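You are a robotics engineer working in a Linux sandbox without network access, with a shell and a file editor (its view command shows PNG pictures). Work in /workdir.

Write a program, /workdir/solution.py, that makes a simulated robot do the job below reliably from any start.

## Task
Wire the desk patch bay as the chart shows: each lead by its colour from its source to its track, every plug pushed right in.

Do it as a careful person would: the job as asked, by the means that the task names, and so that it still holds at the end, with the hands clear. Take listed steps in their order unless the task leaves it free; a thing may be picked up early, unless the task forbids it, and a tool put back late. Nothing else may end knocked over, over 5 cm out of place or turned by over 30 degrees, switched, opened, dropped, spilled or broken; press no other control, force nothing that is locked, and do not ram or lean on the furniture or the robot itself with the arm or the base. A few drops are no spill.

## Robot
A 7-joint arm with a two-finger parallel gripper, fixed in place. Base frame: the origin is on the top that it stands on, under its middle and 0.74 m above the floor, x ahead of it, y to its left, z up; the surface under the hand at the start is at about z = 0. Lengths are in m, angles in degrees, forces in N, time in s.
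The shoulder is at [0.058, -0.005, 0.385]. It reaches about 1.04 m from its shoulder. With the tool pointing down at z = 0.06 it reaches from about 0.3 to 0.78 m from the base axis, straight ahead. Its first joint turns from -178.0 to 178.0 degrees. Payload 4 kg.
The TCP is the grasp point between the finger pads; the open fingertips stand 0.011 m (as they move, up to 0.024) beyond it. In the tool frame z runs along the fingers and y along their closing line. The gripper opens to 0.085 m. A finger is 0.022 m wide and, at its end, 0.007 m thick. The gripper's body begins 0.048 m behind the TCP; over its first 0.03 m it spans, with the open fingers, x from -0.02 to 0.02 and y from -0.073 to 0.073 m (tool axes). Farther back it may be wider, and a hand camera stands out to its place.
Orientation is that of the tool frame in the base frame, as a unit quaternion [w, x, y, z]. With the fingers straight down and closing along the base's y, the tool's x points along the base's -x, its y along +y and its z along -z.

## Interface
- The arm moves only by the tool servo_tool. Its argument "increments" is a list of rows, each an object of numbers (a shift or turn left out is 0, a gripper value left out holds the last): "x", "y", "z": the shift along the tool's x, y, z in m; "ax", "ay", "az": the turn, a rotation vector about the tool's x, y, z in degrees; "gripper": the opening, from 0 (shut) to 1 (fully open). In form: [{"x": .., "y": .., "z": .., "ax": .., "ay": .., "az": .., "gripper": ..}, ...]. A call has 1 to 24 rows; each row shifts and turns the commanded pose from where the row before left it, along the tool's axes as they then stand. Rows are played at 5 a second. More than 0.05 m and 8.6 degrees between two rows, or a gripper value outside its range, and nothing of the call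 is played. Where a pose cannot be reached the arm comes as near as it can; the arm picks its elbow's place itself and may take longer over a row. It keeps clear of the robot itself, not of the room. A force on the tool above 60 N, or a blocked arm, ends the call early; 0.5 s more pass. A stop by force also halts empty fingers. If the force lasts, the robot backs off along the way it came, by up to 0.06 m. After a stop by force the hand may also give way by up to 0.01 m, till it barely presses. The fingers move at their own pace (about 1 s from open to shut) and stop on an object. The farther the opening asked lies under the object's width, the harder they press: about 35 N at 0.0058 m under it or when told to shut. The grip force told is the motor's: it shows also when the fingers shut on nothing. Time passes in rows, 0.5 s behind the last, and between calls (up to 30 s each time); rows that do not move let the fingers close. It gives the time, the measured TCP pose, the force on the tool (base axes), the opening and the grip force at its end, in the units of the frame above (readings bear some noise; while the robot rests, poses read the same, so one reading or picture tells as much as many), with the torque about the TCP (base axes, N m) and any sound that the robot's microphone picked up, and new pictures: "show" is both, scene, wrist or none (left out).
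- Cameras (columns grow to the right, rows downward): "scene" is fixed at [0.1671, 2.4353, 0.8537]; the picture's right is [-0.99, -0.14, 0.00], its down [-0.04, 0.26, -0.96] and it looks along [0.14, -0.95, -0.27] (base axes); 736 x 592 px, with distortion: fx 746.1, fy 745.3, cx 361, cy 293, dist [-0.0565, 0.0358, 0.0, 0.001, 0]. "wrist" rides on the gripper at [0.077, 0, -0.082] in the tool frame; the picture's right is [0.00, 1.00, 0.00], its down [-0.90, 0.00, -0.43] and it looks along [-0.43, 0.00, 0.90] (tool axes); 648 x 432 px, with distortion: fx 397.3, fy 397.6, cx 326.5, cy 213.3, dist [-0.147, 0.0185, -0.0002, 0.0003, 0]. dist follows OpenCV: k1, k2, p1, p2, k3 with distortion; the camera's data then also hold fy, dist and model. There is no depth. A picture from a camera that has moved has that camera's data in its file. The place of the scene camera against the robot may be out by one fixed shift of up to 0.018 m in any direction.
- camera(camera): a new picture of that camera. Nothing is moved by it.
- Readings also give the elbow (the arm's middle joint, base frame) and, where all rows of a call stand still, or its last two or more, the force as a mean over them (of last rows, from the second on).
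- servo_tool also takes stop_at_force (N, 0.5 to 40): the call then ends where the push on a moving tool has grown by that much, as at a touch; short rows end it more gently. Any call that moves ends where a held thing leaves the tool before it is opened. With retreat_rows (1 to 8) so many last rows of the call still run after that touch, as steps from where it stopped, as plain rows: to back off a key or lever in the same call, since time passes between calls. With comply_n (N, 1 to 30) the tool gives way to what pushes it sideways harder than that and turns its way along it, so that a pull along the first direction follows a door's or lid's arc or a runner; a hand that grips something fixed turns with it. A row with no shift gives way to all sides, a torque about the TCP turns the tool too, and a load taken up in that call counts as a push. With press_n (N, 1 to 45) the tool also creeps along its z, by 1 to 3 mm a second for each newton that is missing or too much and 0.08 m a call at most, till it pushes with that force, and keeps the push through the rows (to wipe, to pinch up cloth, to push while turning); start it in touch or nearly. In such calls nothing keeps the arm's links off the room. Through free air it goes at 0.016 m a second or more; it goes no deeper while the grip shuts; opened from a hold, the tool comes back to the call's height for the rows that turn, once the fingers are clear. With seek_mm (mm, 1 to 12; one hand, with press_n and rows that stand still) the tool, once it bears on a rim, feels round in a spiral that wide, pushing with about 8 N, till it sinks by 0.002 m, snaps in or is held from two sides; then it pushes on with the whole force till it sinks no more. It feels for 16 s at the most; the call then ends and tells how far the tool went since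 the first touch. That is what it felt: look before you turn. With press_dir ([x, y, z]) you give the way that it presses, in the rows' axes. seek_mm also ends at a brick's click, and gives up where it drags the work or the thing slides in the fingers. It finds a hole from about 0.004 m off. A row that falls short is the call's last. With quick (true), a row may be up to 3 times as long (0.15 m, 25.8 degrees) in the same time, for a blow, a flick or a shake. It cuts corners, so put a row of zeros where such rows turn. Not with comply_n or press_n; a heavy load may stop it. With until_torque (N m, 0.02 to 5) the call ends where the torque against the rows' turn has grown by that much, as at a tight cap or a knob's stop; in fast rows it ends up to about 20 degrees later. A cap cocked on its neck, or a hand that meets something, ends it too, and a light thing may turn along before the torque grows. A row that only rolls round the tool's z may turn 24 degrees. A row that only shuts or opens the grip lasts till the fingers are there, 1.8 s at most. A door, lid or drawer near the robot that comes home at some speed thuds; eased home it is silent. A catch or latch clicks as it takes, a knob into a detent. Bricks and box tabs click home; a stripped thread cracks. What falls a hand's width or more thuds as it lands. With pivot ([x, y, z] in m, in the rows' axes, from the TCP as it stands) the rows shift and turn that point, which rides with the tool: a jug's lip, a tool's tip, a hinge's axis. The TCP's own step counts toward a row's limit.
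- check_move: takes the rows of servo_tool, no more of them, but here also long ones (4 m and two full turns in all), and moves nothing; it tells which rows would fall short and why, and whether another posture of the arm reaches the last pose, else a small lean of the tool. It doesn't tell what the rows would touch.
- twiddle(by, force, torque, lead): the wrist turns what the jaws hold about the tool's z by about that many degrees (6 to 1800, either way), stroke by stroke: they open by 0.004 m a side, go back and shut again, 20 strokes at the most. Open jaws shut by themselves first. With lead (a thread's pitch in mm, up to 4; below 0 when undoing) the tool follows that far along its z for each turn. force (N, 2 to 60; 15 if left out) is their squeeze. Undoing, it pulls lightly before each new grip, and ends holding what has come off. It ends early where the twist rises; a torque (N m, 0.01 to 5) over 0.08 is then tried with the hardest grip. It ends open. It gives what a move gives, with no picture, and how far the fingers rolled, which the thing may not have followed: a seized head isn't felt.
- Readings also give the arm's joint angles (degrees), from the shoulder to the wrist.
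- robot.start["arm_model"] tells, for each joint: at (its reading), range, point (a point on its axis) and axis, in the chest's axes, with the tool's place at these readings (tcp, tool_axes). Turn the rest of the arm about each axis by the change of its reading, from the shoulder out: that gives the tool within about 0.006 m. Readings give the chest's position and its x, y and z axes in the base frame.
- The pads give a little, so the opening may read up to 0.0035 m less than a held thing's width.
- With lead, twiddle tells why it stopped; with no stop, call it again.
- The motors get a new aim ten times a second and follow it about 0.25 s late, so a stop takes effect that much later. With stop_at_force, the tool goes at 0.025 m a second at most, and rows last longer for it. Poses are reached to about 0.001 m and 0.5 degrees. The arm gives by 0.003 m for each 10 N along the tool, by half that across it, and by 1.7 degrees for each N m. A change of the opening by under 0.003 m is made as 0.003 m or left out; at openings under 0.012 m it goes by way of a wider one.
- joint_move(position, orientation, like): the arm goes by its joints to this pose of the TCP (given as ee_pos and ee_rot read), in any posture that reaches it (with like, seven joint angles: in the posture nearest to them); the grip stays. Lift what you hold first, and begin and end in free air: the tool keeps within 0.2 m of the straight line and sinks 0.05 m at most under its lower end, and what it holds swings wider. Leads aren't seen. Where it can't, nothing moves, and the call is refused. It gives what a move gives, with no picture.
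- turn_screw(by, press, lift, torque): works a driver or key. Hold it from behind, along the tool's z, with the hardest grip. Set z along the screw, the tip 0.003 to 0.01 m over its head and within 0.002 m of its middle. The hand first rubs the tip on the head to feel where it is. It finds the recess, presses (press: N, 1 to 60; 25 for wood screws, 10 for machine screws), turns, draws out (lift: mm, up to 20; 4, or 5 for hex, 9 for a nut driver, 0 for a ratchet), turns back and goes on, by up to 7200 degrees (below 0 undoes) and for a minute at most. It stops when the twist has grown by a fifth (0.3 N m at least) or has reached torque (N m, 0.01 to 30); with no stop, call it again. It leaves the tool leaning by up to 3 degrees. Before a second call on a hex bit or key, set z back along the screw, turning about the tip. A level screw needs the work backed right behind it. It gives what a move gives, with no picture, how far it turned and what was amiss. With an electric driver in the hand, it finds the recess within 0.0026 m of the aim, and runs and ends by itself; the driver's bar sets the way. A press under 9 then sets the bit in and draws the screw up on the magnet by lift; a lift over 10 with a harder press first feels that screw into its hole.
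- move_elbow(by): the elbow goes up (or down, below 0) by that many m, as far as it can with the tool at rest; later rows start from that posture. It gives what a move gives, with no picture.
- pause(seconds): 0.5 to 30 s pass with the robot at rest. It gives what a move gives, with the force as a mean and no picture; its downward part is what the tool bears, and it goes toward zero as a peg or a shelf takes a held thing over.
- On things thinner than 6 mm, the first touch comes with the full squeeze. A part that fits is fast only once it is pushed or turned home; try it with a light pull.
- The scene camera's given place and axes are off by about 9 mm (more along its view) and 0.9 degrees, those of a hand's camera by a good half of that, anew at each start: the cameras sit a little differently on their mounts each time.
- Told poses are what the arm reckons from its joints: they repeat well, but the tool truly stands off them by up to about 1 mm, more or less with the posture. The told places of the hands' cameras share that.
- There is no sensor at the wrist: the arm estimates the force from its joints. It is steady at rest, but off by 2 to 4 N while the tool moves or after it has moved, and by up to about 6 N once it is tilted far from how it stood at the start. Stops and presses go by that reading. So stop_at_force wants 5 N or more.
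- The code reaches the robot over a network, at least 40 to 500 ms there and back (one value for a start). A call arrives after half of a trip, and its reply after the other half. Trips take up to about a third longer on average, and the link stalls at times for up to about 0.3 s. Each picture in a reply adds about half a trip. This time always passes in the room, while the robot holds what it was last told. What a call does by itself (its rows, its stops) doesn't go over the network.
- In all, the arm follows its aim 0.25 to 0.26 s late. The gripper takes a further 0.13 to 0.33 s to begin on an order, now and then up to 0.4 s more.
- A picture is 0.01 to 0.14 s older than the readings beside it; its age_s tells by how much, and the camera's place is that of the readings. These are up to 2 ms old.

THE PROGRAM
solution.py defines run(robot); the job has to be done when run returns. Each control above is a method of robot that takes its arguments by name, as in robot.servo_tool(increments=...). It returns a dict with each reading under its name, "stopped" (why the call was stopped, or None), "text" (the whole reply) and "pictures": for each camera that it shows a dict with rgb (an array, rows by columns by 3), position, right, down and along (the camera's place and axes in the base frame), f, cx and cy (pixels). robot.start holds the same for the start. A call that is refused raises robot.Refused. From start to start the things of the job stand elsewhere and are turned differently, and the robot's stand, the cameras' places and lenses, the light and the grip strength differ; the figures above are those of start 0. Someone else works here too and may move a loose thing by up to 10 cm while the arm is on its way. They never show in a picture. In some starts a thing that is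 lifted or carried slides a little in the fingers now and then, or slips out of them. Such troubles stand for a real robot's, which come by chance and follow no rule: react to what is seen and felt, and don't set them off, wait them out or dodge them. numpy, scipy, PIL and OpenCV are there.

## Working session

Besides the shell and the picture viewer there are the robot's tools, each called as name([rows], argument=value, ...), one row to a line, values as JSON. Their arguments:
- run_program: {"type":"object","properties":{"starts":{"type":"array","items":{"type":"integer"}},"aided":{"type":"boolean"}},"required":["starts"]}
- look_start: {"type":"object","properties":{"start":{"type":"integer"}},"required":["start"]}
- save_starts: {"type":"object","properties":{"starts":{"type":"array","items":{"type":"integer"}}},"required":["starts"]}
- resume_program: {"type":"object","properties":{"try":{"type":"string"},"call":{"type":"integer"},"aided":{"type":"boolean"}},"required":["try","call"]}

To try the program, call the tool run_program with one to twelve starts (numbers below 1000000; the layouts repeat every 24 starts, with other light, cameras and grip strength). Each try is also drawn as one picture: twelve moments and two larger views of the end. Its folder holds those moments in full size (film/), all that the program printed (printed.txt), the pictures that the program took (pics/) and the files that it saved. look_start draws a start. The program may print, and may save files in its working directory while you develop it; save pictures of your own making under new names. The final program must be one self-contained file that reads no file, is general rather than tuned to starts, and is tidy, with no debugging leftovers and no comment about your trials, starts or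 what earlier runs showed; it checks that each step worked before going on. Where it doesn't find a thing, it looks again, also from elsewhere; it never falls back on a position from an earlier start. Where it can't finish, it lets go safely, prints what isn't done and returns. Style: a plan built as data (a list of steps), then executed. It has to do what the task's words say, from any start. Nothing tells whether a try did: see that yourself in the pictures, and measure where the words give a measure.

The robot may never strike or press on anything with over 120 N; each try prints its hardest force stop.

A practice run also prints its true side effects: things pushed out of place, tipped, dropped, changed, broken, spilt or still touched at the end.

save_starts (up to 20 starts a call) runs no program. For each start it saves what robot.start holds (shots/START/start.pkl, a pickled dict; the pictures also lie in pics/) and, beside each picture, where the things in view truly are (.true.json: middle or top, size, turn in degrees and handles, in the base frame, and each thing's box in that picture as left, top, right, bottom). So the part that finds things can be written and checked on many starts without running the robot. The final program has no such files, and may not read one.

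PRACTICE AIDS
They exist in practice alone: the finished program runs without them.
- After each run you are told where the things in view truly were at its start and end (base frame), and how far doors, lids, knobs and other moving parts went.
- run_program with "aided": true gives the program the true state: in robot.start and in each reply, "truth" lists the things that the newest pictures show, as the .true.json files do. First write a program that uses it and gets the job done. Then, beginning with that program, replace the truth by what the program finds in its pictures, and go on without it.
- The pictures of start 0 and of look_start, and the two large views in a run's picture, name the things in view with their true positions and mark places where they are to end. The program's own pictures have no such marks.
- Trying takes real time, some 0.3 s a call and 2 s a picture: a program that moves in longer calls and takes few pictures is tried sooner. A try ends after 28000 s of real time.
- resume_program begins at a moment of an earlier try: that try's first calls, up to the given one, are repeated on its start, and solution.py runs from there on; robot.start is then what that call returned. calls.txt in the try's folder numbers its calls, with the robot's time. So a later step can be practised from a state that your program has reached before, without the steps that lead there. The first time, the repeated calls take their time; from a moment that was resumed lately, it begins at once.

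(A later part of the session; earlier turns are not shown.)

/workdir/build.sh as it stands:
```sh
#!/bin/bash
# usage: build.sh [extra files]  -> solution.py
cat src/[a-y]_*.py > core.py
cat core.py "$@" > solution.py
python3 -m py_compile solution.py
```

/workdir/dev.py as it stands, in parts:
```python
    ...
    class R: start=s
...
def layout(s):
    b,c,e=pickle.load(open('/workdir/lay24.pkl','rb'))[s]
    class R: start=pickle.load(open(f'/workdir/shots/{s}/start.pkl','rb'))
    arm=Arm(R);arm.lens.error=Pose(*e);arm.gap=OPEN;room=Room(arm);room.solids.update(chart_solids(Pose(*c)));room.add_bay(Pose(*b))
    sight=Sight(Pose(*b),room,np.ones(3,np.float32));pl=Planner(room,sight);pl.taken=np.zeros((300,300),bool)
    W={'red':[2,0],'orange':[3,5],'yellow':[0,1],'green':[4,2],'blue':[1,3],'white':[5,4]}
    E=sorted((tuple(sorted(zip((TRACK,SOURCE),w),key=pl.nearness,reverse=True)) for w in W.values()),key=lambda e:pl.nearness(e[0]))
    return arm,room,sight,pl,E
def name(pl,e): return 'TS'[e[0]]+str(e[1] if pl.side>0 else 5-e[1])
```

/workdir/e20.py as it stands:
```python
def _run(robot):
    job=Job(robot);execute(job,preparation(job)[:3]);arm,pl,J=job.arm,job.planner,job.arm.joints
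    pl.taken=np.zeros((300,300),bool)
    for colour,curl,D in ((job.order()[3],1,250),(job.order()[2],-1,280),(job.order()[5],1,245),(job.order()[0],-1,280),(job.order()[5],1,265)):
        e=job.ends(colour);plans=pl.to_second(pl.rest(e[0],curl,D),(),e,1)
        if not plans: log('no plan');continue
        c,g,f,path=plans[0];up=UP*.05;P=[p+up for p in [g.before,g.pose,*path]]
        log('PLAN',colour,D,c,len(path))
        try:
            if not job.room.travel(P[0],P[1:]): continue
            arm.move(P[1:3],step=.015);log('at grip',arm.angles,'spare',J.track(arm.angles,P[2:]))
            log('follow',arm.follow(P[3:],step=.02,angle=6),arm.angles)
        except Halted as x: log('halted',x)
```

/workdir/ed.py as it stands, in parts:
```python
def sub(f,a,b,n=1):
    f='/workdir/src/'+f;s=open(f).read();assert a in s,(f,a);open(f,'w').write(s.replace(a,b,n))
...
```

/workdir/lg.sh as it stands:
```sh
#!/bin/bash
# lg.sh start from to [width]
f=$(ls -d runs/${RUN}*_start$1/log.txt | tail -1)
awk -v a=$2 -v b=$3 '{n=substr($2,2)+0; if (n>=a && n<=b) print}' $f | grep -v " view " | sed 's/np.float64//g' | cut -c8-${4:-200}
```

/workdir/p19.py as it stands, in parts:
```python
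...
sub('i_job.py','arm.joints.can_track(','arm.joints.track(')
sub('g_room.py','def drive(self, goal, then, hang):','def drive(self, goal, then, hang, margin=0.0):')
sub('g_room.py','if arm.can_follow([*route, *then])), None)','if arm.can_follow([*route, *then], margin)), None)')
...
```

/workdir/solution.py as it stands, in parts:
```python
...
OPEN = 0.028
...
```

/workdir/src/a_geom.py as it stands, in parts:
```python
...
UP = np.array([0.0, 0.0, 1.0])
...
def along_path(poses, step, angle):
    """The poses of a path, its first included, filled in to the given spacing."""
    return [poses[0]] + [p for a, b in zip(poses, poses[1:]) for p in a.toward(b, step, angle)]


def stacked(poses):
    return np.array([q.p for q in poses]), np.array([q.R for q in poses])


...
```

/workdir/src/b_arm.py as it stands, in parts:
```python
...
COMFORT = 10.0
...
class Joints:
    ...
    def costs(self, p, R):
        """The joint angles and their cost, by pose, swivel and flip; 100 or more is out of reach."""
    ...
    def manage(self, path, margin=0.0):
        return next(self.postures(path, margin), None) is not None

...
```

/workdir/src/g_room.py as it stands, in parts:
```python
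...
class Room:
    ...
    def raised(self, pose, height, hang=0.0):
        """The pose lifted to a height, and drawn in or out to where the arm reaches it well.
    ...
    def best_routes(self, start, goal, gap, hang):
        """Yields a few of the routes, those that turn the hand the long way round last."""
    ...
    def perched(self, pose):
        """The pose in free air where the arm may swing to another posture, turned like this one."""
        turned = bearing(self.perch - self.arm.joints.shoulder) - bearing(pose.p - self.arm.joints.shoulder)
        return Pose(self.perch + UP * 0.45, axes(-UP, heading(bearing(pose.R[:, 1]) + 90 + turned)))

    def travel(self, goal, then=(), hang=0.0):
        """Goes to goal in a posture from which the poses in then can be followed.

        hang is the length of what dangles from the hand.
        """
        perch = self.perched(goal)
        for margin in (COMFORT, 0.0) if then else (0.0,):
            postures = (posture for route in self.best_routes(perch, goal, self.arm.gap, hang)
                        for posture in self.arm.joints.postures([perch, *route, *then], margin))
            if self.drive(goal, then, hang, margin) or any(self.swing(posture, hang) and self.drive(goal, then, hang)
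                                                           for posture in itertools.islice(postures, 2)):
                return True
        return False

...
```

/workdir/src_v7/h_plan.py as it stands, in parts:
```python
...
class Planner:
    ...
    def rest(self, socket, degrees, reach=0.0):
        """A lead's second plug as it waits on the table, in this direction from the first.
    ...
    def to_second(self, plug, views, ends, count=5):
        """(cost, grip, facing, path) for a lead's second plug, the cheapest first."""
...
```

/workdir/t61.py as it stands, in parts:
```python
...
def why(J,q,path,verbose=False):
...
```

run_program(starts=[2,8,13,11], aided=true)

```text
start 2: the program ran to its end; ended at 123 s after 61 calls; force stops 0; side effects: none; picture: runs/039_start2/film.png
truly, at the start (base frame, m): red patch lead middle [0.39, 0.154, 0.005]; red plug middle [0.272, 0.158, 0.006], turned -81.0 degrees; red plug middle [0.278, 0.119, 0.007], turned -81.0 degrees; yellow patch lead middle [0.688, -0.288, 0.003]; yellow plug middle [0.57, -0.287, 0.006], turned -80.0 degrees; yellow plug middle [0.578, -0.331, 0.006], turned -80.0 degrees; green patch lead middle [0.334, 0.239, 0.003]; green plug middle [0.216, 0.246, 0.006], turned -82.0 degrees; green plug middle [0.222, 0.202, 0.006], turned -82.0 degrees; blue patch lead middle [0.803, -0.395, 0.003]; blue plug middle [0.698, -0.45, 0.006], turned -52.0 degrees; blue plug middle [0.726, -0.485, 0.006], turned -52.0 degrees; white patch lead middle [0.802, -0.229, 0.004]; white plug middle [0.71, -0.301, 0.008], turned -39.0 degrees; white plug middle [0.74, -0.331, 0.006], turned -42.0 degrees; orange patch lead middle [0.384, 0.116, 0.003]
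truly, at the end (base frame, m): red patch lead middle [0.39, 0.154, 0.005]; red plug middle [0.272, 0.158, 0.006], turned -81.0 degrees; red plug middle [0.278, 0.119, 0.007], turned -81.0 degrees; yellow patch lead middle [0.688, -0.288, 0.003]; yellow plug middle [0.57, -0.287, 0.006], turned -80.0 degrees; yellow plug middle [0.578, -0.331, 0.006], turned -80.0 degrees; green patch lead middle [0.334, 0.239, 0.003]; green plug middle [0.216, 0.246, 0.006], turned -82.0 degrees; green plug middle [0.222, 0.202, 0.006], turned -82.0 degrees; blue patch lead middle [0.803, -0.395, 0.003]; blue plug middle [0.698, -0.45, 0.006], turned -52.0 degrees; blue plug middle [0.726, -0.485, 0.006], turned -52.0 degrees; white patch lead middle [0.802, -0.229, 0.004]; white plug middle [0.71, -0.301, 0.008], turned -39.0 degrees; white plug middle [0.74, -0.331, 0.006], turned -42.0 degrees; orange patch lead middle [0.384, 0.116, 0.003]

start 8: the program ran to its end; ended at 97 s after 55 calls; force stops 0; side effects: none; picture: runs/039_start8/film.png
truly, at the start (base frame, m): red patch lead middle [0.713, 0.306, 0.003]; yellow patch lead middle [0.434, -0.222, 0.003]; yellow plug middle [0.362, -0.129, 0.007], turned -131.0 degrees; yellow plug middle [0.333, -0.162, 0.006], turned -132.0 degrees; green patch lead middle [0.905, 0.274, 0.003]; white patch lead middle [0.283, -0.065, 0.003]; orange patch lead middle [0.568, 0.224, 0.003]
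truly, at the end (base frame, m): red patch lead middle [0.713, 0.306, 0.003]; yellow patch lead middle [0.434, -0.222, 0.003]; green patch lead middle [0.905, 0.274, 0.003]; orange patch lead middle [0.568, 0.224, 0.003]

start 13: the program ran to its end; ended at 100 s after 55 calls; force stops 0; side effects: none; picture: runs/039_start13/film.png
truly, at the start (base frame, m): red patch lead middle [0.454, 0.717, 0.004]; red plug middle [0.336, 0.714, 0.007], turned -80.0 degrees; red plug middle [0.345, 0.678, 0.006], turned -81.0 degrees; yellow patch lead middle [0.28, 0.19, 0.006]; yellow plug middle [0.178, 0.249, 0.006], turned -94.0 degrees; yellow plug middle [0.174, 0.204, 0.006], turned -94.0 degrees; green patch lead middle [0.417, 0.759, 0.005]; green plug middle [0.318, 0.822, 0.006], turned -113.0 degrees; green plug middle [0.305, 0.79, 0.007], turned -116.0 degrees; blue patch lead middle [0.286, 0.028, 0.003]; blue plug middle [0.174, -0.009, 0.006], turned -61.0 degrees; blue plug middle [0.195, -0.048, 0.006], turned -61.0 degrees; white patch lead middle [0.333, 0.144, 0.003]; white plug middle [0.221, 0.105, 0.006], turned -59.0 degrees; white plug middle [0.244, 0.066, 0.006], turned -59.0 degrees; orange patch lead middle [0.297, 0.586, 0.003]
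truly, at the end (base frame, m): red patch lead middle [0.454, 0.717, 0.004]; red plug middle [0.336, 0.714, 0.007], turned -80.0 degrees; red plug middle [0.345, 0.678, 0.006], turned -81.0 degrees; yellow patch lead middle [0.28, 0.19, 0.006]; yellow plug middle [0.178, 0.249, 0.006], turned -94.0 degrees; yellow plug middle [0.174, 0.204, 0.006], turned -94.0 degrees; green patch lead middle [0.417, 0.759, 0.005]; green plug middle [0.318, 0.822, 0.006], turned -113.0 degrees; green plug middle [0.305, 0.79, 0.007], turned -116.0 degrees; blue patch lead middle [0.286, 0.028, 0.003]; blue plug middle [0.174, -0.009, 0.006], turned -61.0 degrees; blue plug middle [0.195, -0.048, 0.006], turned -61.0 degrees; white patch lead middle [0.333, 0.144, 0.003]; white plug middle [0.221, 0.105, 0.006], turned -59.0 degrees; white plug middle [0.244, 0.066, 0.006], turned -59.0 degrees; orange patch lead middle [0.297, 0.586, 0.003]

start 11: the program ran to its end; ended at 79 s after 45 calls; force stops 0; side effects: none; picture: runs/039_start11/film.png
truly, at the start (base frame, m): red patch lead middle [0.34, 0.501, 0.003]; red plug middle [0.225, 0.528, 0.006], turned -92.0 degrees; red plug middle [0.223, 0.483, 0.006], turned -92.0 degrees; yellow patch lead middle [0.463, -0.102, 0.003]; yellow plug middle [0.359, -0.046, 0.006], turned -108.0 degrees; yellow plug middle [0.346, -0.089, 0.006], turned -108.0 degrees; green patch lead middle [0.424, 0.626, 0.003]; green plug middle [0.31, 0.657, 0.006], turned -94.0 degrees; green plug middle [0.307, 0.613, 0.006], turned -94.0 degrees; blue patch lead middle [0.396, -0.279, 0.003]; blue plug middle [0.291, -0.226, 0.006], turned -106.0 degrees; blue plug middle [0.278, -0.269, 0.006], turned -106.0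 degrees; white patch lead middle [0.301, -0.122, 0.003]; white plug middle [0.185, -0.096, 0.006], turned -89.0 degrees; white plug middle [0.186, -0.141, 0.006], turned -89.0 degrees; orange patch lead middle [0.225, 0.353, 0.003]
truly, at the end (base frame, m): red patch lead middle [0.34, 0.501, 0.003]; red plug middle [0.225, 0.528, 0.006], turned -92.0 degrees; red plug middle [0.223, 0.483, 0.006], turned -92.0 degrees; yellow patch lead middle [0.463, -0.102, 0.003]; yellow plug middle [0.359, -0.046, 0.006], turned -108.0 degrees; yellow plug middle [0.346, -0.089, 0.006], turned -108.0 degrees; green patch lead middle [0.424, 0.626, 0.003]; green plug middle [0.31, 0.657, 0.006], turned -94.0 degrees; green plug middle [0.307, 0.613, 0.006], turned -94.0 degrees; blue patch lead middle [0.396, -0.279, 0.003]; blue plug middle [0.291, -0.226, 0.006], turned -106.0 degrees; blue plug middle [0.278, -0.269, 0.006], turned -106.0 degrees; white patch lead middle [0.301, -0.122, 0.003]; white plug middle [0.185, -0.096, 0.006], turned -89.0 degrees; white plug middle [0.186, -0.141, 0.006], turned -89.0 degrees; orange patch lead middle [0.225, 0.353, 0.003]
```

```bash
cd /workdir; for s in 2 8 13 11; do echo == $s; ./lg.sh $s 0 999 200 | grep -v "^#[0-9]* >"; done
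```

```text
== 2
#40 bay [ 0.5166 -0.0782  0.0457] -44.5117790992486 [ 0.0784 -0.0021 -0.0789] {'red': [2, 0], 'orange': [3, 5], 'yellow': [0, 1], 'green': [4, 2], 'blue': [1, 3], 'white': [5, 4]}
#40 PLAN blue 250 1.34797152228951 13
#40 travel failed Pose([ 0.35  -0.225  0.134] z[-0.09 -0.76 -0.64])
#40 PLAN green 280 2.416147295292992 11
#49 at grip [   1.6   57.9   24.9   92.7   -2.4   67.9 -148.8] spare 28.0676760723033
#52 follow True [-69.4  56.5 -33.6 104.5 -41.4  35.1 -49.9]
#52 PLAN yellow 245 1.8889337997335476 12
#52 travel failed Pose([ 0.331 -0.198  0.134] z[-0.02 -0.77 -0.64])
#52 PLAN white 280 2.006115904730289 11
#58 at grip [  -8.7   64.1   19.5   71.6    3.2   80.2 -148.2] spare 28.007279722159154
#61 follow True [-69.6  61.  -37.6  94.2 -28.9  38.3 -62.3]
#61 PLAN yellow 265 2.0920759060803316 11
#61 travel failed Pose([ 0.274 -0.161  0.134] z[-0.28 -0.71 -0.64])
== 8
#35 bay [0.4876 0.0492 0.0454] -135.37314182028734 [ 0.0748 -0.0057 -0.0874] {'red': [2, 0], 'orange': [3, 5], 'yellow': [0, 1], 'green': [4, 2], 'blue': [1, 3], 'white': [5, 4]}
#35 PLAN green 250 1.4334587853065464 12
#35 travel failed Pose([0.321 0.195 0.134] z[-0.09  0.76 -0.64])
#35 PLAN blue 280 2.4322577818805104 11
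#40 at grip [ -0.4  55.4 -17.3  99.   -1.4  63.8 156. ] spare 20.813702435491507
#45 follow True [ 65.2  50.2  25.2 114.3  58.1  36.8  33.9]
#45 PLAN white 245 2.2423771403053943 11
#45 travel failed Pose([0.302 0.169 0.134] z[-0.02  0.77 -0.64])
#45 PLAN yellow 280 2.0235383425911806 11
#50 at grip [  8.4  61.2 -14.   80.2  -6.7  75.2 154.2] spare 22.514731018570444
#55 follow True [ 61.9  52.3  22.2 104.5  53.   42.1  41.7]
#55 PLAN white 265 2.2765222498075097 11
#55 travel failed Pose([0.245 0.131 0.134] z[-0.28  0.71 -0.64])
== 13
#38 bay [0.3094 0.3803 0.0449] -90.52249152359016 [ 0.0824 -0.0015 -0.0928] {'red': [2, 0], 'orange': [3, 5], 'yellow': [0, 1], 'green': [4, 2], 'blue': [1, 3], 'white': [5, 4]}
#38 PLAN green 250 1.366532111168939 13
#38 travel failed Pose([0.088 0.366 0.134] z[-0.6   0.48 -0.64])
#38 PLAN blue 280 2.3447684677334086 11
#43 at grip [ 50.5  57.2 -15.6  92.8  -5.5  67.  154.7] spare 22.098668180976915
#47 follow True [109.   51.8  21.8 105.4  52.   43.   40.2]
#47 PLAN white 245 1.7888541882669176 11
#47 travel failed Pose([0.093 0.334 0.134] z[-0.56  0.53 -0.64])
#47 PLAN yellow 280 1.948287655919525 11
#52 at grip [ 55.   64.7 -19.2  72.4  -4.2  78.6 147.6] spare 28.91953625698514
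#55 follow True [108.7  55.3  23.5  95.3  44.9  46.3  49.3]
#55 no plan
== 11
#37 bay [0.311  0.179  0.0449] -89.82589154817545 [ 0.0796 -0.0045 -0.0755] {'red': [2, 0], 'orange': [3, 5], 'yellow': [0, 1], 'green': [4, 2], 'blue': [1, 3], 'white': [5, 4]}
#37 no plan
#37 no plan
#37 no plan
#37 PLAN yellow 280 2.7061062456113953 11
#42 at grip [ 34.5  54.7 -27.  111.    8.5  56.2 149.6] spare 27.91061478808558
#45 follow True [ 96.2  45.2  -0.9 134.1  82.5  50.5   0.9]
#45 no plan
```

```bash
cd /workdir && cat > p20.py <<'EOF'
from ed import *
sub('g_room.py','''        perch = self.perched(goal)
        for margin in (COMFORT, 0.0) if then else (0.0,):
            postures = (posture for route in self.best_routes(perch, goal, self.arm.gap, hang)
''','''        for margin in (COMFORT, 0.0) if then else (0.0,):
            postures = (posture for perch in (self.perched(goal), self.raised(goal, 0.42, hang))
                        for route in self.best_routes(perch, goal, self.arm.gap, hang)
''')
EOF
python3 p20.py; ./build.sh trace.py e20.py
```

```text
(no output)
```

run_program(starts=[2,8,13,6], aided=true)

```text
start 2: the program ran to its end; ended at 100 s after 52 calls; force stops 0; side effects: none; picture: runs/040_start2/film.png
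truly, at the start (base frame, m): red patch lead middle [0.39, 0.154, 0.005]; red plug middle [0.272, 0.158, 0.006], turned -81.0 degrees; red plug middle [0.278, 0.119, 0.007], turned -81.0 degrees; yellow patch lead middle [0.688, -0.288, 0.003]; yellow plug middle [0.57, -0.287, 0.006], turned -80.0 degrees; yellow plug middle [0.578, -0.331, 0.006], turned -80.0 degrees; green patch lead middle [0.334, 0.239, 0.003]; green plug middle [0.216, 0.246, 0.006], turned -82.0 degrees; green plug middle [0.222, 0.202, 0.006], turned -82.0 degrees; blue patch lead middle [0.803, -0.395, 0.003]; blue plug middle [0.698, -0.45, 0.006], turned -52.0 degrees; blue plug middle [0.726, -0.485, 0.006], turned -52.0 degrees; white patch lead middle [0.802, -0.229, 0.004]; white plug middle [0.71, -0.301, 0.008], turned -39.0 degrees; white plug middle [0.74, -0.331, 0.006], turned -42.0 degrees; orange patch lead middle [0.384, 0.116, 0.003]
truly, at the end (base frame, m): red patch lead middle [0.39, 0.154, 0.005]; red plug middle [0.272, 0.158, 0.006], turned -81.0 degrees; red plug middle [0.278, 0.119, 0.007], turned -81.0 degrees; yellow patch lead middle [0.688, -0.288, 0.003]; yellow plug middle [0.57, -0.287, 0.006], turned -80.0 degrees; yellow plug middle [0.578, -0.331, 0.006], turned -80.0 degrees; green patch lead middle [0.334, 0.239, 0.003]; green plug middle [0.216, 0.246, 0.006], turned -82.0 degrees; green plug middle [0.222, 0.202, 0.006], turned -82.0 degrees; blue patch lead middle [0.803, -0.395, 0.003]; blue plug middle [0.698, -0.45, 0.006], turned -52.0 degrees; blue plug middle [0.726, -0.485, 0.006], turned -52.0 degrees; white patch lead middle [0.802, -0.229, 0.004]; white plug middle [0.71, -0.301, 0.008], turned -39.0 degrees; white plug middle [0.74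, -0.331, 0.006], turned -42.0 degrees; orange patch lead middle [0.384, 0.116, 0.003]

start 8: the program ran to its end; ended at 99 s after 55 calls; force stops 0; side effects: none; picture: runs/040_start8/film.png
truly, at the start (base frame, m): red patch lead middle [0.713, 0.306, 0.003]; yellow patch lead middle [0.434, -0.222, 0.003]; yellow plug middle [0.362, -0.129, 0.007], turned -131.0 degrees; yellow plug middle [0.333, -0.162, 0.006], turned -132.0 degrees; green patch lead middle [0.905, 0.274, 0.003]; white patch lead middle [0.283, -0.065, 0.003]; orange patch lead middle [0.568, 0.224, 0.003]
truly, at the end (base frame, m): red patch lead middle [0.713, 0.306, 0.003]; yellow patch lead middle [0.434, -0.222, 0.003]; green patch lead middle [0.905, 0.274, 0.003]; orange patch lead middle [0.568, 0.224, 0.003]

start 13: the program ran to its end; ended at 101 s after 54 calls; force stops 0; side effects: none; picture: runs/040_start13/film.png
truly, at the start (base frame, m): red patch lead middle [0.454, 0.717, 0.004]; red plug middle [0.336, 0.714, 0.007], turned -80.0 degrees; red plug middle [0.345, 0.678, 0.006], turned -81.0 degrees; yellow patch lead middle [0.28, 0.19, 0.006]; yellow plug middle [0.178, 0.249, 0.006], turned -94.0 degrees; yellow plug middle [0.174, 0.204, 0.006], turned -94.0 degrees; green patch lead middle [0.417, 0.759, 0.005]; green plug middle [0.318, 0.822, 0.006], turned -113.0 degrees; green plug middle [0.305, 0.79, 0.007], turned -116.0 degrees; blue patch lead middle [0.286, 0.028, 0.003]; blue plug middle [0.174, -0.009, 0.006], turned -61.0 degrees; blue plug middle [0.195, -0.048, 0.006], turned -61.0 degrees; white patch lead middle [0.333, 0.144, 0.003]; white plug middle [0.221, 0.105, 0.006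], turned -59.0 degrees; white plug middle [0.244, 0.066, 0.006], turned -59.0 degrees; orange patch lead middle [0.297, 0.586, 0.003]
truly, at the end (base frame, m): red patch lead middle [0.454, 0.717, 0.004]; red plug middle [0.336, 0.714, 0.007], turned -80.0 degrees; red plug middle [0.345, 0.678, 0.006], turned -81.0 degrees; yellow patch lead middle [0.28, 0.19, 0.006]; yellow plug middle [0.178, 0.249, 0.006], turned -94.0 degrees; yellow plug middle [0.174, 0.204, 0.006], turned -94.0 degrees; green patch lead middle [0.417, 0.759, 0.005]; green plug middle [0.318, 0.822, 0.006], turned -113.0 degrees; green plug middle [0.305, 0.79, 0.007], turned -116.0 degrees; blue patch lead middle [0.286, 0.028, 0.003]; blue plug middle [0.174, -0.009, 0.006], turned -61.0 degrees; blue plug middle [0.195, -0.048, 0.006], turned -61.0 degrees; white patch lead middle [0.333, 0.144, 0.003]; white plug middle [0.221, 0.105, 0.006], turned -59.0 degrees; white plug middle [0.244, 0.066, 0.006], turned -59.0 degrees; orange patch lead middle [0.297, 0.586, 0.003]

start 6: the program ran to its end; ended at 157 s after 65 calls; force stops 0; side effects: none; picture: runs/040_start6/film.png
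truly, at the start (base frame, m): red patch lead middle [0.884, -0.317, 0.003]; red plug middle [0.889, -0.199, 0.007], turned -171.0 degrees; red plug middle [0.845, -0.205, 0.006], turned -172.0 degrees; yellow patch lead middle [0.329, -0.101, 0.003]; yellow plug middle [0.325, 0.018, 0.006], turned -151.0 degrees; yellow plug middle [0.286, -0.003, 0.006], turned -151.0 degrees; green patch lead middle [0.912, -0.191, 0.003]; green plug middle [0.934, -0.094, 0.006], turned 154.0 degrees; green plug middle [0.894, -0.074, 0.006], turned 154.0 degrees; blue patch lead middle [0.147, -0.102, 0.003]; blue plug middle [0.174, 0.015, 0.006], turned -178.0 degrees; white patch lead middle [0.209, -0.196, 0.003]; white plug middle [0.224, -0.078, 0.006], turned -176.0 degrees; white plug middle [0.179, -0.082, 0.006], turned -176.0 degrees; orange patch lead middle [0.77, -0.119, 0.003]; orange plug middle [0.764, -0.001, 0.006], turned -166.0 degrees
truly, at the end (base frame, m): red patch lead middle [0.884, -0.317, 0.003]; red plug middle [0.889, -0.199, 0.007], turned -171.0 degrees; red plug middle [0.845, -0.205, 0.006], turned -172.0 degrees; yellow patch lead middle [0.329, -0.101, 0.003]; yellow plug middle [0.325, 0.018, 0.006], turned -151.0 degrees; yellow plug middle [0.286, -0.003, 0.006], turned -151.0 degrees; green patch lead middle [0.912, -0.191, 0.003]; green plug middle [0.934, -0.094, 0.006], turned 154.0 degrees; green plug middle [0.894, -0.074, 0.006], turned 154.0 degrees; blue patch lead middle [0.147, -0.102, 0.003]; blue plug middle [0.174, 0.015, 0.006], turned -178.0 degrees; white patch lead middle [0.209, -0.196, 0.003]; white plug middle [0.224, -0.078, 0.006], turned -176.0 degrees; white plug middle [0.179, -0.082, 0.006], turned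 -176.0 degrees; orange patch lead middle [0.77, -0.119, 0.003]; orange plug middle [0.764, -0.001, 0.006], turned -166.0 degrees
```

```bash
cd /workdir; for s in 2 8 13 6; do echo == $s; ./lg.sh $s 0 999 200 | grep -v "^#[0-9]* >"; done
```

```text
== 2
#36 bay [ 0.5165 -0.0783  0.0459] -44.6396737045033 [ 0.0777 -0.0018 -0.0792] {'red': [2, 0], 'orange': [3, 5], 'yellow': [0, 1], 'green': [4, 2], 'blue': [1, 3], 'white': [5, 4]}
#36 PLAN blue 250 1.3487765465573196 13
#36 travel failed Pose([ 0.349 -0.224  0.134] z[-0.09 -0.76 -0.64])
#36 PLAN green 280 2.4240819655475465 11
#40 at grip [  -1.7   56.8   19.4   92.6    1.7   68.1 -153.2] spare 23.756352121129737
#43 follow True [-73.4  59.4 -40.2 104.4 -32.3  31.8 -57.5]
#43 PLAN yellow 245 1.888240154964262 12
#43 travel failed Pose([ 0.331 -0.198  0.134] z[-0.02 -0.77 -0.64])
#43 PLAN white 280 2.0135768420582414 11
#49 at grip [  -8.    64.2   20.7   71.9    2.4   80.2 -147.3] spare 28.730920354591746
#52 follow True [-68.7  60.3 -35.7  94.2 -31.9  39.2 -60.4]
#52 PLAN yellow 265 2.0921495956996026 11
#52 travel failed Pose([ 0.273 -0.16   0.134] z[-0.28 -0.71 -0.64])
== 8
#35 bay [0.4876 0.0492 0.0456] -135.08350711871088 [ 0.0742 -0.0062 -0.0879] {'red': [2, 0], 'orange': [3, 5], 'yellow': [0, 1], 'green': [4, 2], 'blue': [1, 3], 'white': [5, 4]}
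#35 PLAN green 250 1.434207934188047 12
#35 travel failed Pose([0.32  0.194 0.134] z[-0.09  0.76 -0.64])
#35 PLAN blue 280 2.445521529933232 11
#39 at grip [ -0.6  55.6 -17.8  98.8  -1.   64.1 156.1] spare 20.958781171508292
#44 follow True [ 69.9  51.9  32.1 114.7  52.7  32.6  38.8]
#44 PLAN white 245 2.2240629106226972 11
#44 travel failed Pose([0.301 0.168 0.134] z[-0.03  0.77 -0.64])
#44 PLAN yellow 280 2.0353574799262124 11
#50 at grip [  7.   61.5 -17.   80.2  -3.9  74.9 152. ] spare 24.56241381594174
#55 follow True [ 59.7  51.3  18.5 104.7  56.   44.2  39.4]
#55 PLAN white 265 2.2755945371579163 11
#55 travel failed Pose([0.244 0.13  0.134] z[-0.29  0.71 -0.64])
== 13
#38 bay [0.3095 0.3804 0.045 ] -90.6667521195179 [ 0.0824 -0.0013 -0.093 ] {'red': [2, 0], 'orange': [3, 5], 'yellow': [0, 1], 'green': [4, 2], 'blue': [1, 3], 'white': [5, 4]}
#38 PLAN green 250 1.364377962698038 13
#38 travel failed Pose([0.088 0.367 0.134] z[-0.6   0.48 -0.64])
#38 PLAN blue 280 2.3444358609328875 11
#43 at grip [ 48.8  57.7 -18.1  92.8  -3.8  66.9 153.1] spare 24.019088288714244
#46 follow True [109.3  52.2  22.  105.   51.7  43.4  40.7]
#46 PLAN white 245 1.7797882374565301 11
#46 travel failed Pose([0.093 0.335 0.134] z[-0.55  0.53 -0.64])
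#46 PLAN yellow 280 1.9485267523314629 11
#51 at grip [ 55.   64.8 -19.2  71.9  -4.2  78.9 147.7] spare 28.983084217148217
#54 follow True [108.7  55.5  23.7  95.2  44.6  46.3  49.3]
#54 no plan
== 6
#38 bay [ 0.5301 -0.1609  0.0448] 179.86360276408166 [ 0.0786  0.0032 -0.0849] {'red': [2, 0], 'orange': [3, 5], 'yellow': [0, 1], 'green': [4, 2], 'blue': [1, 3], 'white': [5, 4]}
#38 PLAN green 250 1.3362824724720248 13
#38 travel failed Pose([0.514 0.06  0.134] z[ 0.47  0.6  -0.64])
#38 PLAN blue 280 2.142115633601477 11
#42 at grip [-27.8  61.2 -19.1  82.1  -9.1  69.6 143.8] spare 32.9488023257191
#45 follow True [31.5 61.8 34.1 83.  23.7 53.6 62.7]
#45 PLAN white 245 1.8327530203759637 13
#51 at grip [-48.9  64.  -35.8 133.5  39.4 -27.7  43.7] spare 106.48699944533801
#55 follow True [-51.7  55.8 -10.7  78.3 -19.5  76.5 -37.1]
#55 PLAN yellow 280 1.7618001759782176 11
#62 at grip [-21.4  70.  -16.8  56.4 -10.5  84.3 140.2] spare 36.1817039774254
#65 follow True [28.  66.1 33.6 70.2 21.5 60.5 67.2]
#65 PLAN white 265 2.1532938048225723 13
#65 travel failed Pose([0.415 0.069 0.134] z[ 0.3   0.7  -0.64])
```

```bash
cd /workdir && cat > t62.py <<'EOF'
from t61 import *
s,nm,curl,D=int(sys.argv[1]),sys.argv[2],int(sys.argv[3]),float(sys.argv[4])
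arm,room,sight,pl,E=layout(s);J=arm.joints
e=[e for e in E if name(pl,e[0])==nm][0]
c,g,f,path=pl.to_second(pl.rest(e[0],curl,D),(),e,1)[0];up=UP*.05;P=[p+up for p in [g.before,g.pose,*path]]
print('direct',[np.int32(q) for q in J.postures(P,0)],J.manage(P,10))
for perch in (room.perched(P[0]),room.raised(P[0],.42)):
    print('perch',perch.p,perch.R[:,2])
    for route in room.best_routes(perch,P[0],OPEN,0):
        Q=[perch,*route,*P[1:]];q,cost=(x[0] for x in J.costs(*stacked(Q[:1])));print(' route',len(route),len(along_path([perch,*route],.03,7)))
        for f in (0,1): print('  ',np.int32(q[6,f]),round(cost[6,f],1),why(J,q[6,f],Q,len(sys.argv)>5))
EOF
python3 t62.py 2 T4 1 250 | sed 's/np.float64//; s/, dtype=int32//'; python3 t62.py 6 T4 1 250 | sed 's/np.float64//; s/, dtype=int32//'
```

```text
direct [] False
perch [ 0.3976 -0.3126  0.45  ] [-0. -0. -1.]
 route 6 16
   [-42  20   0  73   0  86 -58] 0.0 (14, array([  22,   54,   27,  131,   75,   27, -176]), (0.01))
   [ -42   20    0   73 -180  -86  121] 101.2 (1, array([ -43,   20,   -1,   73, -179,  -86,  121]), (0.0))
 route 6 17
   [-42  20   0  73   0  86 -58] 0.0 (16, array([  22,   54,   28,  131,   75,   27, -175]), (0.011))
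   [ -42   20    0   73 -180  -86  121] 101.2 (1, array([ -43,   20,   -1,   73, -179,  -86,  121]), (0.0))
 route 6 18
   [-42  20   0  73   0  86 -58] 0.0 (16, array([   8,   46,    8,  130,   77,   44, -174]), (0.008))
   [ -42   20    0   73 -180  -86  121] 101.2 (1, array([ -43,   20,   -1,   73, -179,  -86,  121]), (0.0))
 route 13 58
   [-42  20   0  73   0  86 -58] 0.0 (55, array([ -6,  50, -10, 130,  83,  57, 172]), (0.001))
   [ -42   20    0   73 -180  -86  121] 101.2 (1, array([ -43,   20,   -1,   73, -179,  -86,  121]), (0.0))
 route 13 59
   [-42  20   0  73   0  86 -58] 0.0 (52, array([ -9,  44, -11, 121,  72,  57, 172]), (0.001))
   [ -42   20    0   73 -180  -86  121] 101.2 (1, array([ -43,   20,   -1,   73, -179,  -86,  121]), (0.0))
 route 13 63
   [-42  20   0  73   0  86 -58] 0.0 (48, array([-28,  25, -31, 116,  58,  71, 172]), (0.001))
   [ -42   20    0   73 -180  -86  121] 101.2 (1, array([ -43,   20,   -1,   73, -179,  -86,  121]), (0.0))
perch [ 0.3863 -0.2238  0.42  ] [-0.0859 -0.7612 -0.6428]
 route 6 15
   [   1   12    0  111   51   74 -121] 0.2 (12, array([   6,   47,    7,  130,   78,   45, -175]), (0.005))
   [   1   12    0  111 -128  -74   58] 0.2 (29, array([ -68,   35,  -35,  126, -135,  -20,   86]), (0.043))
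 route 6 16
   [   1   12    0  111   51   74 -121] 0.2 (14, array([   7,   49,    8,  127,   76,   44, -173]), (0.006))
   [   1   12    0  111 -128  -74   58] 0.2 (30, array([ -68,   35,  -35,  126, -136,  -20,   87]), (0.044))
 route 6 16
   [   1   12    0  111   51   74 -121] 0.2 (14, array([   6,   46,    6,  130,   77,   45, -174]), (0.007))
   [   1   12    0  111 -128  -74   58] 0.2 (30, array([ -68,   35,  -35,  126, -135,  -20,   87]), (0.043))
 route 6 15
   [   1   12    0  111   51   74 -121] 0.2 (12, array([   6,   47,    7,  130,   78,   45, -175]), (0.005))
   [   1   12    0  111 -128  -74   58] 0.2 (29, array([ -68,   35,  -35,  126, -135,  -20,   86]), (0.043))
 route 6 16
   [   1   12    0  111   51   74 -121] 0.2 (14, array([   7,   49,    8,  127,   76,   44, -173]), (0.006))
   [   1   12    0  111 -128  -74   58] 0.2 (30, array([ -68,   35,  -35,  126, -136,  -20,   87]), (0.044))
 route 6 16
   [   1   12    0  111   51   74 -121] 0.2 (14, array([   6,   46,    6,  130,   77,   45, -174]), (0.007))
   [   1   12    0  111 -128  -74   58] 0.2 (30, array([ -68,   35,  -35,  126, -135,  -20,   87]), (0.043))
direct [] False
perch [0.5144 0.0712 0.45  ] [-0. -0. -1.]
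 route 6 16
   [ 8 20  0 73  0 86 44] 0.0 (13, array([-59,  67, -61, 125, -70,  -9, 151]), (0.056))
   [   8   20    0   73 -180  -86 -135] 101.3 (1, array([   7,   20,   -1,   73, -179,  -86, -135]), (0.0))
 route 6 16
   [ 8 20  0 73  0 86 44] 0.0 (12, array([-45,  47, -38, 120, -66,  16, 136]), (0.04))
   [   8   20    0   73 -180  -86 -135] 101.3 (1, array([   7,   20,   -1,   73, -179,  -86, -135]), (0.0))
 route 6 16
   [ 8 20  0 73  0 86 44] 0.0 (14, array([ -35,   48,  -18,  127, -101,   35,  177]), (0.008))
   [   8   20    0   73 -180  -86 -135] 101.3 (1, array([   7,   20,   -1,   73, -179,  -86, -135]), (0.0))
 route 14 63
   [ 8 20  0 73  0 86 44] 0.0 (58, array([  -5,   49,   21,  127, -100,   61, -174]), (0.0))
   [   8   20    0   73 -180  -86 -135] 101.3 (1, array([   7,   20,   -1,   73, -179,  -86, -135]), (0.0))
 route 14 64
   [ 8 20  0 73  0 86 44] 0.0 (56, array([ -16,   42,    4,  122,  -90,   46, -174]), (0.001))
   [   8   20    0   73 -180  -86 -135] 101.3 (1, array([   7,   20,   -1,   73, -179,  -86, -135]), (0.0))
 route 14 68
   [ 8 20  0 73  0 86 44] 0.0 (50, array([  14,   24,   41,  117,  -69,   63, -172]), (0.001))
   [   8   20    0   73 -180  -86 -135] 101.3 (1, array([   7,   20,   -1,   73, -179,  -86, -135]), (0.0))
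perch [0.532  0.0527 0.42  ] [ 0.4709  0.6042 -0.6428]
 route 6 15
   [-22  12   0 111 -60  57 109] 0.2 (12, array([ -25,   47,   -3,  128, -101,   46,  174]), (0.004))
   [-22  12   0 111 119 -57 -70] 0.2 (26, array([-16,  37, -25, 123,  82,   7, -34]), (0.055))
 route 6 16
   [-22  12   0 111 -60  57 109] 0.2 (14, array([ -25,   49,   -3,  125, -101,   46,  174]), (0.003))
   [-22  12   0 111 119 -57 -70] 0.2 (27, array([-17,  37, -26, 123,  80,   7, -33]), (0.054))
 route 6 16
   [-22  12   0 111 -60  57 109] 0.2 (14, array([ -25,   46,   -3,  128, -101,   46,  174]), (0.006))
   [-22  12   0 111 119 -57 -70] 0.2 (27, array([-16,  36, -25, 123,  82,   7, -34]), (0.055))
 route 6 15
   [-22  12   0 111 -60  57 109] 0.2 (12, array([ -25,   47,   -3,  128, -101,   46,  174]), (0.004))
   [-22  12   0 111 119 -57 -70] 0.2 (26, array([-16,  37, -25, 123,  82,   7, -34]), (0.055))
 route 6 16
   [-22  12   0 111 -60  57 109] 0.2 (14, array([ -25,   49,   -3,  125, -101,   46,  174]), (0.003))
   [-22  12   0 111 119 -57 -70] 0.2 (27, array([-17,  37, -26, 123,  80,   7, -33]), (0.054))
 route 6 16
   [-22  12   0 111 -60  57 109] 0.2 (14, array([ -25,   46,   -3,  128, -101,   46,  174]), (0.006))
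   [-22  12   0 111 119 -57 -70] 0.2 (27, array([-16,  36, -25, 123,  82,   7, -34]), (0.055))
```

```bash
cd /workdir && sed -i 's/P=\[p+up for p in \[g.before,g.pose,\*path\]\]/P=[g.before+up*.5,g.pose+up*.5,*path[:-1]]/' e20.py t62.py && python3 t62.py 2 T4 1 250 | sed 's/np.float64//; s/, dtype=int32//' | grep -v "^ route" | tail -8; ./build.sh trace.py e20.py
```

```text
   [   1   12    0  111   51   74 -121] 0.2 (14, array([   6,   46,    6,  130,   77,   46, -173]), (0.007))
   [   1   12    0  111 -128  -74   58] 0.2 ok
   [   1   12    0  111   51   74 -121] 0.2 (11, array([   6,   46,    6,  130,   77,   45, -174]), (0.006))
   [   1   12    0  111 -128  -74   58] 0.2 ok
   [   1   12    0  111   51   74 -121] 0.2 (14, array([   7,   50,    7,  126,   75,   44, -172]), (0.005))
   [   1   12    0  111 -128  -74   58] 0.2 ok
   [   1   12    0  111   51   74 -121] 0.2 (14, array([   6,   46,    6,  130,   77,   46, -173]), (0.007))
   [   1   12    0  111 -128  -74   58] 0.2 ok
```

run_program(starts=[2,8,13,6], aided=true)

```text
start 2: the program ran to its end; ended at 286 s after 132 calls; force stops 0; side effects: none; picture: runs/041_start2/film.png
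truly, at the start (base frame, m): red patch lead middle [0.39, 0.154, 0.005]; red plug middle [0.272, 0.158, 0.006], turned -81.0 degrees; red plug middle [0.278, 0.119, 0.007], turned -81.0 degrees; yellow patch lead middle [0.688, -0.288, 0.003]; yellow plug middle [0.57, -0.287, 0.006], turned -80.0 degrees; yellow plug middle [0.578, -0.331, 0.006], turned -80.0 degrees; green patch lead middle [0.334, 0.239, 0.003]; green plug middle [0.216, 0.246, 0.006], turned -82.0 degrees; green plug middle [0.222, 0.202, 0.006], turned -82.0 degrees; blue patch lead middle [0.803, -0.395, 0.003]; blue plug middle [0.698, -0.45, 0.006], turned -52.0 degrees; blue plug middle [0.726, -0.485, 0.006], turned -52.0 degrees; white patch lead middle [0.802, -0.229, 0.004]; white plug middle [0.71, -0.301, 0.008], turned -39.0 degrees; white plug middle [0.74, -0.331, 0.006], turned -42.0 degrees; orange patch lead middle [0.384, 0.116, 0.003]
truly, at the end (base frame, m): red patch lead middle [0.39, 0.154, 0.005]; red plug middle [0.272, 0.158, 0.006], turned -81.0 degrees; red plug middle [0.278, 0.119, 0.007], turned -81.0 degrees; yellow patch lead middle [0.688, -0.288, 0.003]; yellow plug middle [0.57, -0.287, 0.006], turned -80.0 degrees; yellow plug middle [0.578, -0.331, 0.006], turned -80.0 degrees; green patch lead middle [0.334, 0.239, 0.003]; green plug middle [0.216, 0.246, 0.006], turned -82.0 degrees; green plug middle [0.222, 0.202, 0.006], turned -82.0 degrees; blue patch lead middle [0.803, -0.395, 0.003]; blue plug middle [0.698, -0.45, 0.006], turned -52.0 degrees; blue plug middle [0.726, -0.485, 0.006], turned -52.0 degrees; white patch lead middle [0.802, -0.229, 0.004]; white plug middle [0.71, -0.301, 0.008], turned -39.0 degrees; white plug middle [0.74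, -0.331, 0.006], turned -42.0 degrees; orange patch lead middle [0.384, 0.116, 0.003]

start 8: the program ran to its end; ended at 216 s after 102 calls; force stops 0; side effects: none; picture: runs/041_start8/film.png
truly, at the start (base frame, m): red patch lead middle [0.713, 0.306, 0.003]; yellow patch lead middle [0.434, -0.222, 0.003]; yellow plug middle [0.362, -0.129, 0.007], turned -131.0 degrees; yellow plug middle [0.333, -0.162, 0.006], turned -132.0 degrees; green patch lead middle [0.905, 0.274, 0.003]; white patch lead middle [0.283, -0.065, 0.003]; orange patch lead middle [0.568, 0.224, 0.003]
truly, at the end (base frame, m): red patch lead middle [0.713, 0.306, 0.003]; red plug middle [0.608, 0.36, 0.006], turned -128.0 degrees; yellow patch lead middle [0.434, -0.222, 0.003]; yellow plug middle [0.362, -0.129, 0.007], turned -131.0 degrees; yellow plug middle [0.333, -0.162, 0.006], turned -132.0 degrees; green patch lead middle [0.905, 0.274, 0.003]; blue plug middle [0.156, -0.165, 0.006], turned -130.0 degrees; white patch lead middle [0.283, -0.065, 0.003]; white plug middle [0.19, 0.009, 0.006], turned -117.0 degrees; white plug middle [0.17, -0.031, 0.006], turned -117.0 degrees; orange patch lead middle [0.568, 0.224, 0.003]; orange plug middle [0.472, 0.281, 0.006], turned -121.0 degrees; orange plug middle [0.449, 0.243, 0.006], turned -121.0 degrees

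start 13: the program ran to its end; ended at 165 s after 86 calls; force stops 0; side effects: none; picture: runs/041_start13/film.png
truly, at the start (base frame, m): red patch lead middle [0.454, 0.717, 0.004]; red plug middle [0.336, 0.714, 0.007], turned -80.0 degrees; red plug middle [0.345, 0.678, 0.006], turned -81.0 degrees; yellow patch lead middle [0.28, 0.19, 0.006]; yellow plug middle [0.178, 0.249, 0.006], turned -94.0 degrees; yellow plug middle [0.174, 0.204, 0.006], turned -94.0 degrees; green patch lead middle [0.417, 0.759, 0.005]; green plug middle [0.318, 0.822, 0.006], turned -113.0 degrees; green plug middle [0.305, 0.79, 0.007], turned -116.0 degrees; blue patch lead middle [0.286, 0.028, 0.003]; blue plug middle [0.174, -0.009, 0.006], turned -61.0 degrees; blue plug middle [0.195, -0.048, 0.006], turned -61.0 degrees; white patch lead middle [0.333, 0.144, 0.003]; white plug middle [0.221, 0.105, 0.006], turned -59.0 degrees; white plug middle [0.244, 0.066, 0.006], turned -59.0 degrees; orange patch lead middle [0.297, 0.586, 0.003]
truly, at the end (base frame, m): red patch lead middle [0.454, 0.717, 0.004]; red plug middle [0.336, 0.714, 0.007], turned -80.0 degrees; red plug middle [0.345, 0.678, 0.006], turned -81.0 degrees; yellow patch lead middle [0.28, 0.19, 0.006]; yellow plug middle [0.178, 0.249, 0.006], turned -94.0 degrees; yellow plug middle [0.174, 0.204, 0.006], turned -94.0 degrees; green patch lead middle [0.417, 0.759, 0.005]; green plug middle [0.318, 0.822, 0.006], turned -113.0 degrees; green plug middle [0.305, 0.79, 0.007], turned -116.0 degrees; blue patch lead middle [0.286, 0.028, 0.003]; blue plug middle [0.174, -0.009, 0.006], turned -61.0 degrees; blue plug middle [0.195, -0.048, 0.006], turned -61.0 degrees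; white patch lead middle [0.333, 0.144, 0.003]; white plug middle [0.221, 0.105, 0.006], turned -59.0 degrees; white plug middle [0.244, 0.066, 0.006], turned -59.0 degrees; orange patch lead middle [0.297, 0.586, 0.003]

start 6: the program ran to its end; ended at 245 s after 95 calls; force stops 0; side effects: none; picture: runs/041_start6/film.png
truly, at the start (base frame, m): red patch lead middle [0.884, -0.317, 0.003]; red plug middle [0.889, -0.199, 0.007], turned -171.0 degrees; red plug middle [0.845, -0.205, 0.006], turned -172.0 degrees; yellow patch lead middle [0.329, -0.101, 0.003]; yellow plug middle [0.325, 0.018, 0.006], turned -151.0 degrees; yellow plug middle [0.286, -0.003, 0.006], turned -151.0 degrees; green patch lead middle [0.912, -0.191, 0.003]; green plug middle [0.934, -0.094, 0.006], turned 154.0 degrees; green plug middle [0.894, -0.074, 0.006], turned 154.0 degrees; blue patch lead middle [0.147, -0.102, 0.003]; blue plug middle [0.174, 0.015, 0.006], turned -178.0 degrees; white patch lead middle [0.209, -0.196, 0.003]; white plug middle [0.224, -0.078, 0.006], turned -176.0 degrees; white plug middle [0.179, -0.082, 0.006], turned -176.0 degrees; orange patch lead middle [0.77, -0.119, 0.003]; orange plug middle [0.764, -0.001, 0.006], turned -166.0 degrees
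truly, at the end (base frame, m): red patch lead middle [0.884, -0.317, 0.003]; red plug middle [0.889, -0.199, 0.007], turned -171.0 degrees; red plug middle [0.845, -0.205, 0.006], turned -172.0 degrees; yellow patch lead middle [0.329, -0.101, 0.003]; yellow plug middle [0.325, 0.018, 0.006], turned -151.0 degrees; yellow plug middle [0.286, -0.003, 0.006], turned -151.0 degrees; green patch lead middle [0.912, -0.191, 0.003]; green plug middle [0.934, -0.094, 0.006], turned 154.0 degrees; green plug middle [0.894, -0.074, 0.006], turned 154.0 degrees; blue patch lead middle [0.147, -0.102, 0.003]; blue plug middle [0.174, 0.015, 0.006], turned -178.0 degrees; blue plug middle [0.129, 0.013, 0.006], turned -178.0 degrees; white patch lead middle [0.209, -0.196, 0.003]; white plug middle [0.224, -0.078, 0.006], turned -176.0 degrees; white plug middle [0.179, -0.082, 0.006], turned -176.0 degrees; orange patch lead middle [0.77, -0.119, 0.003]
```

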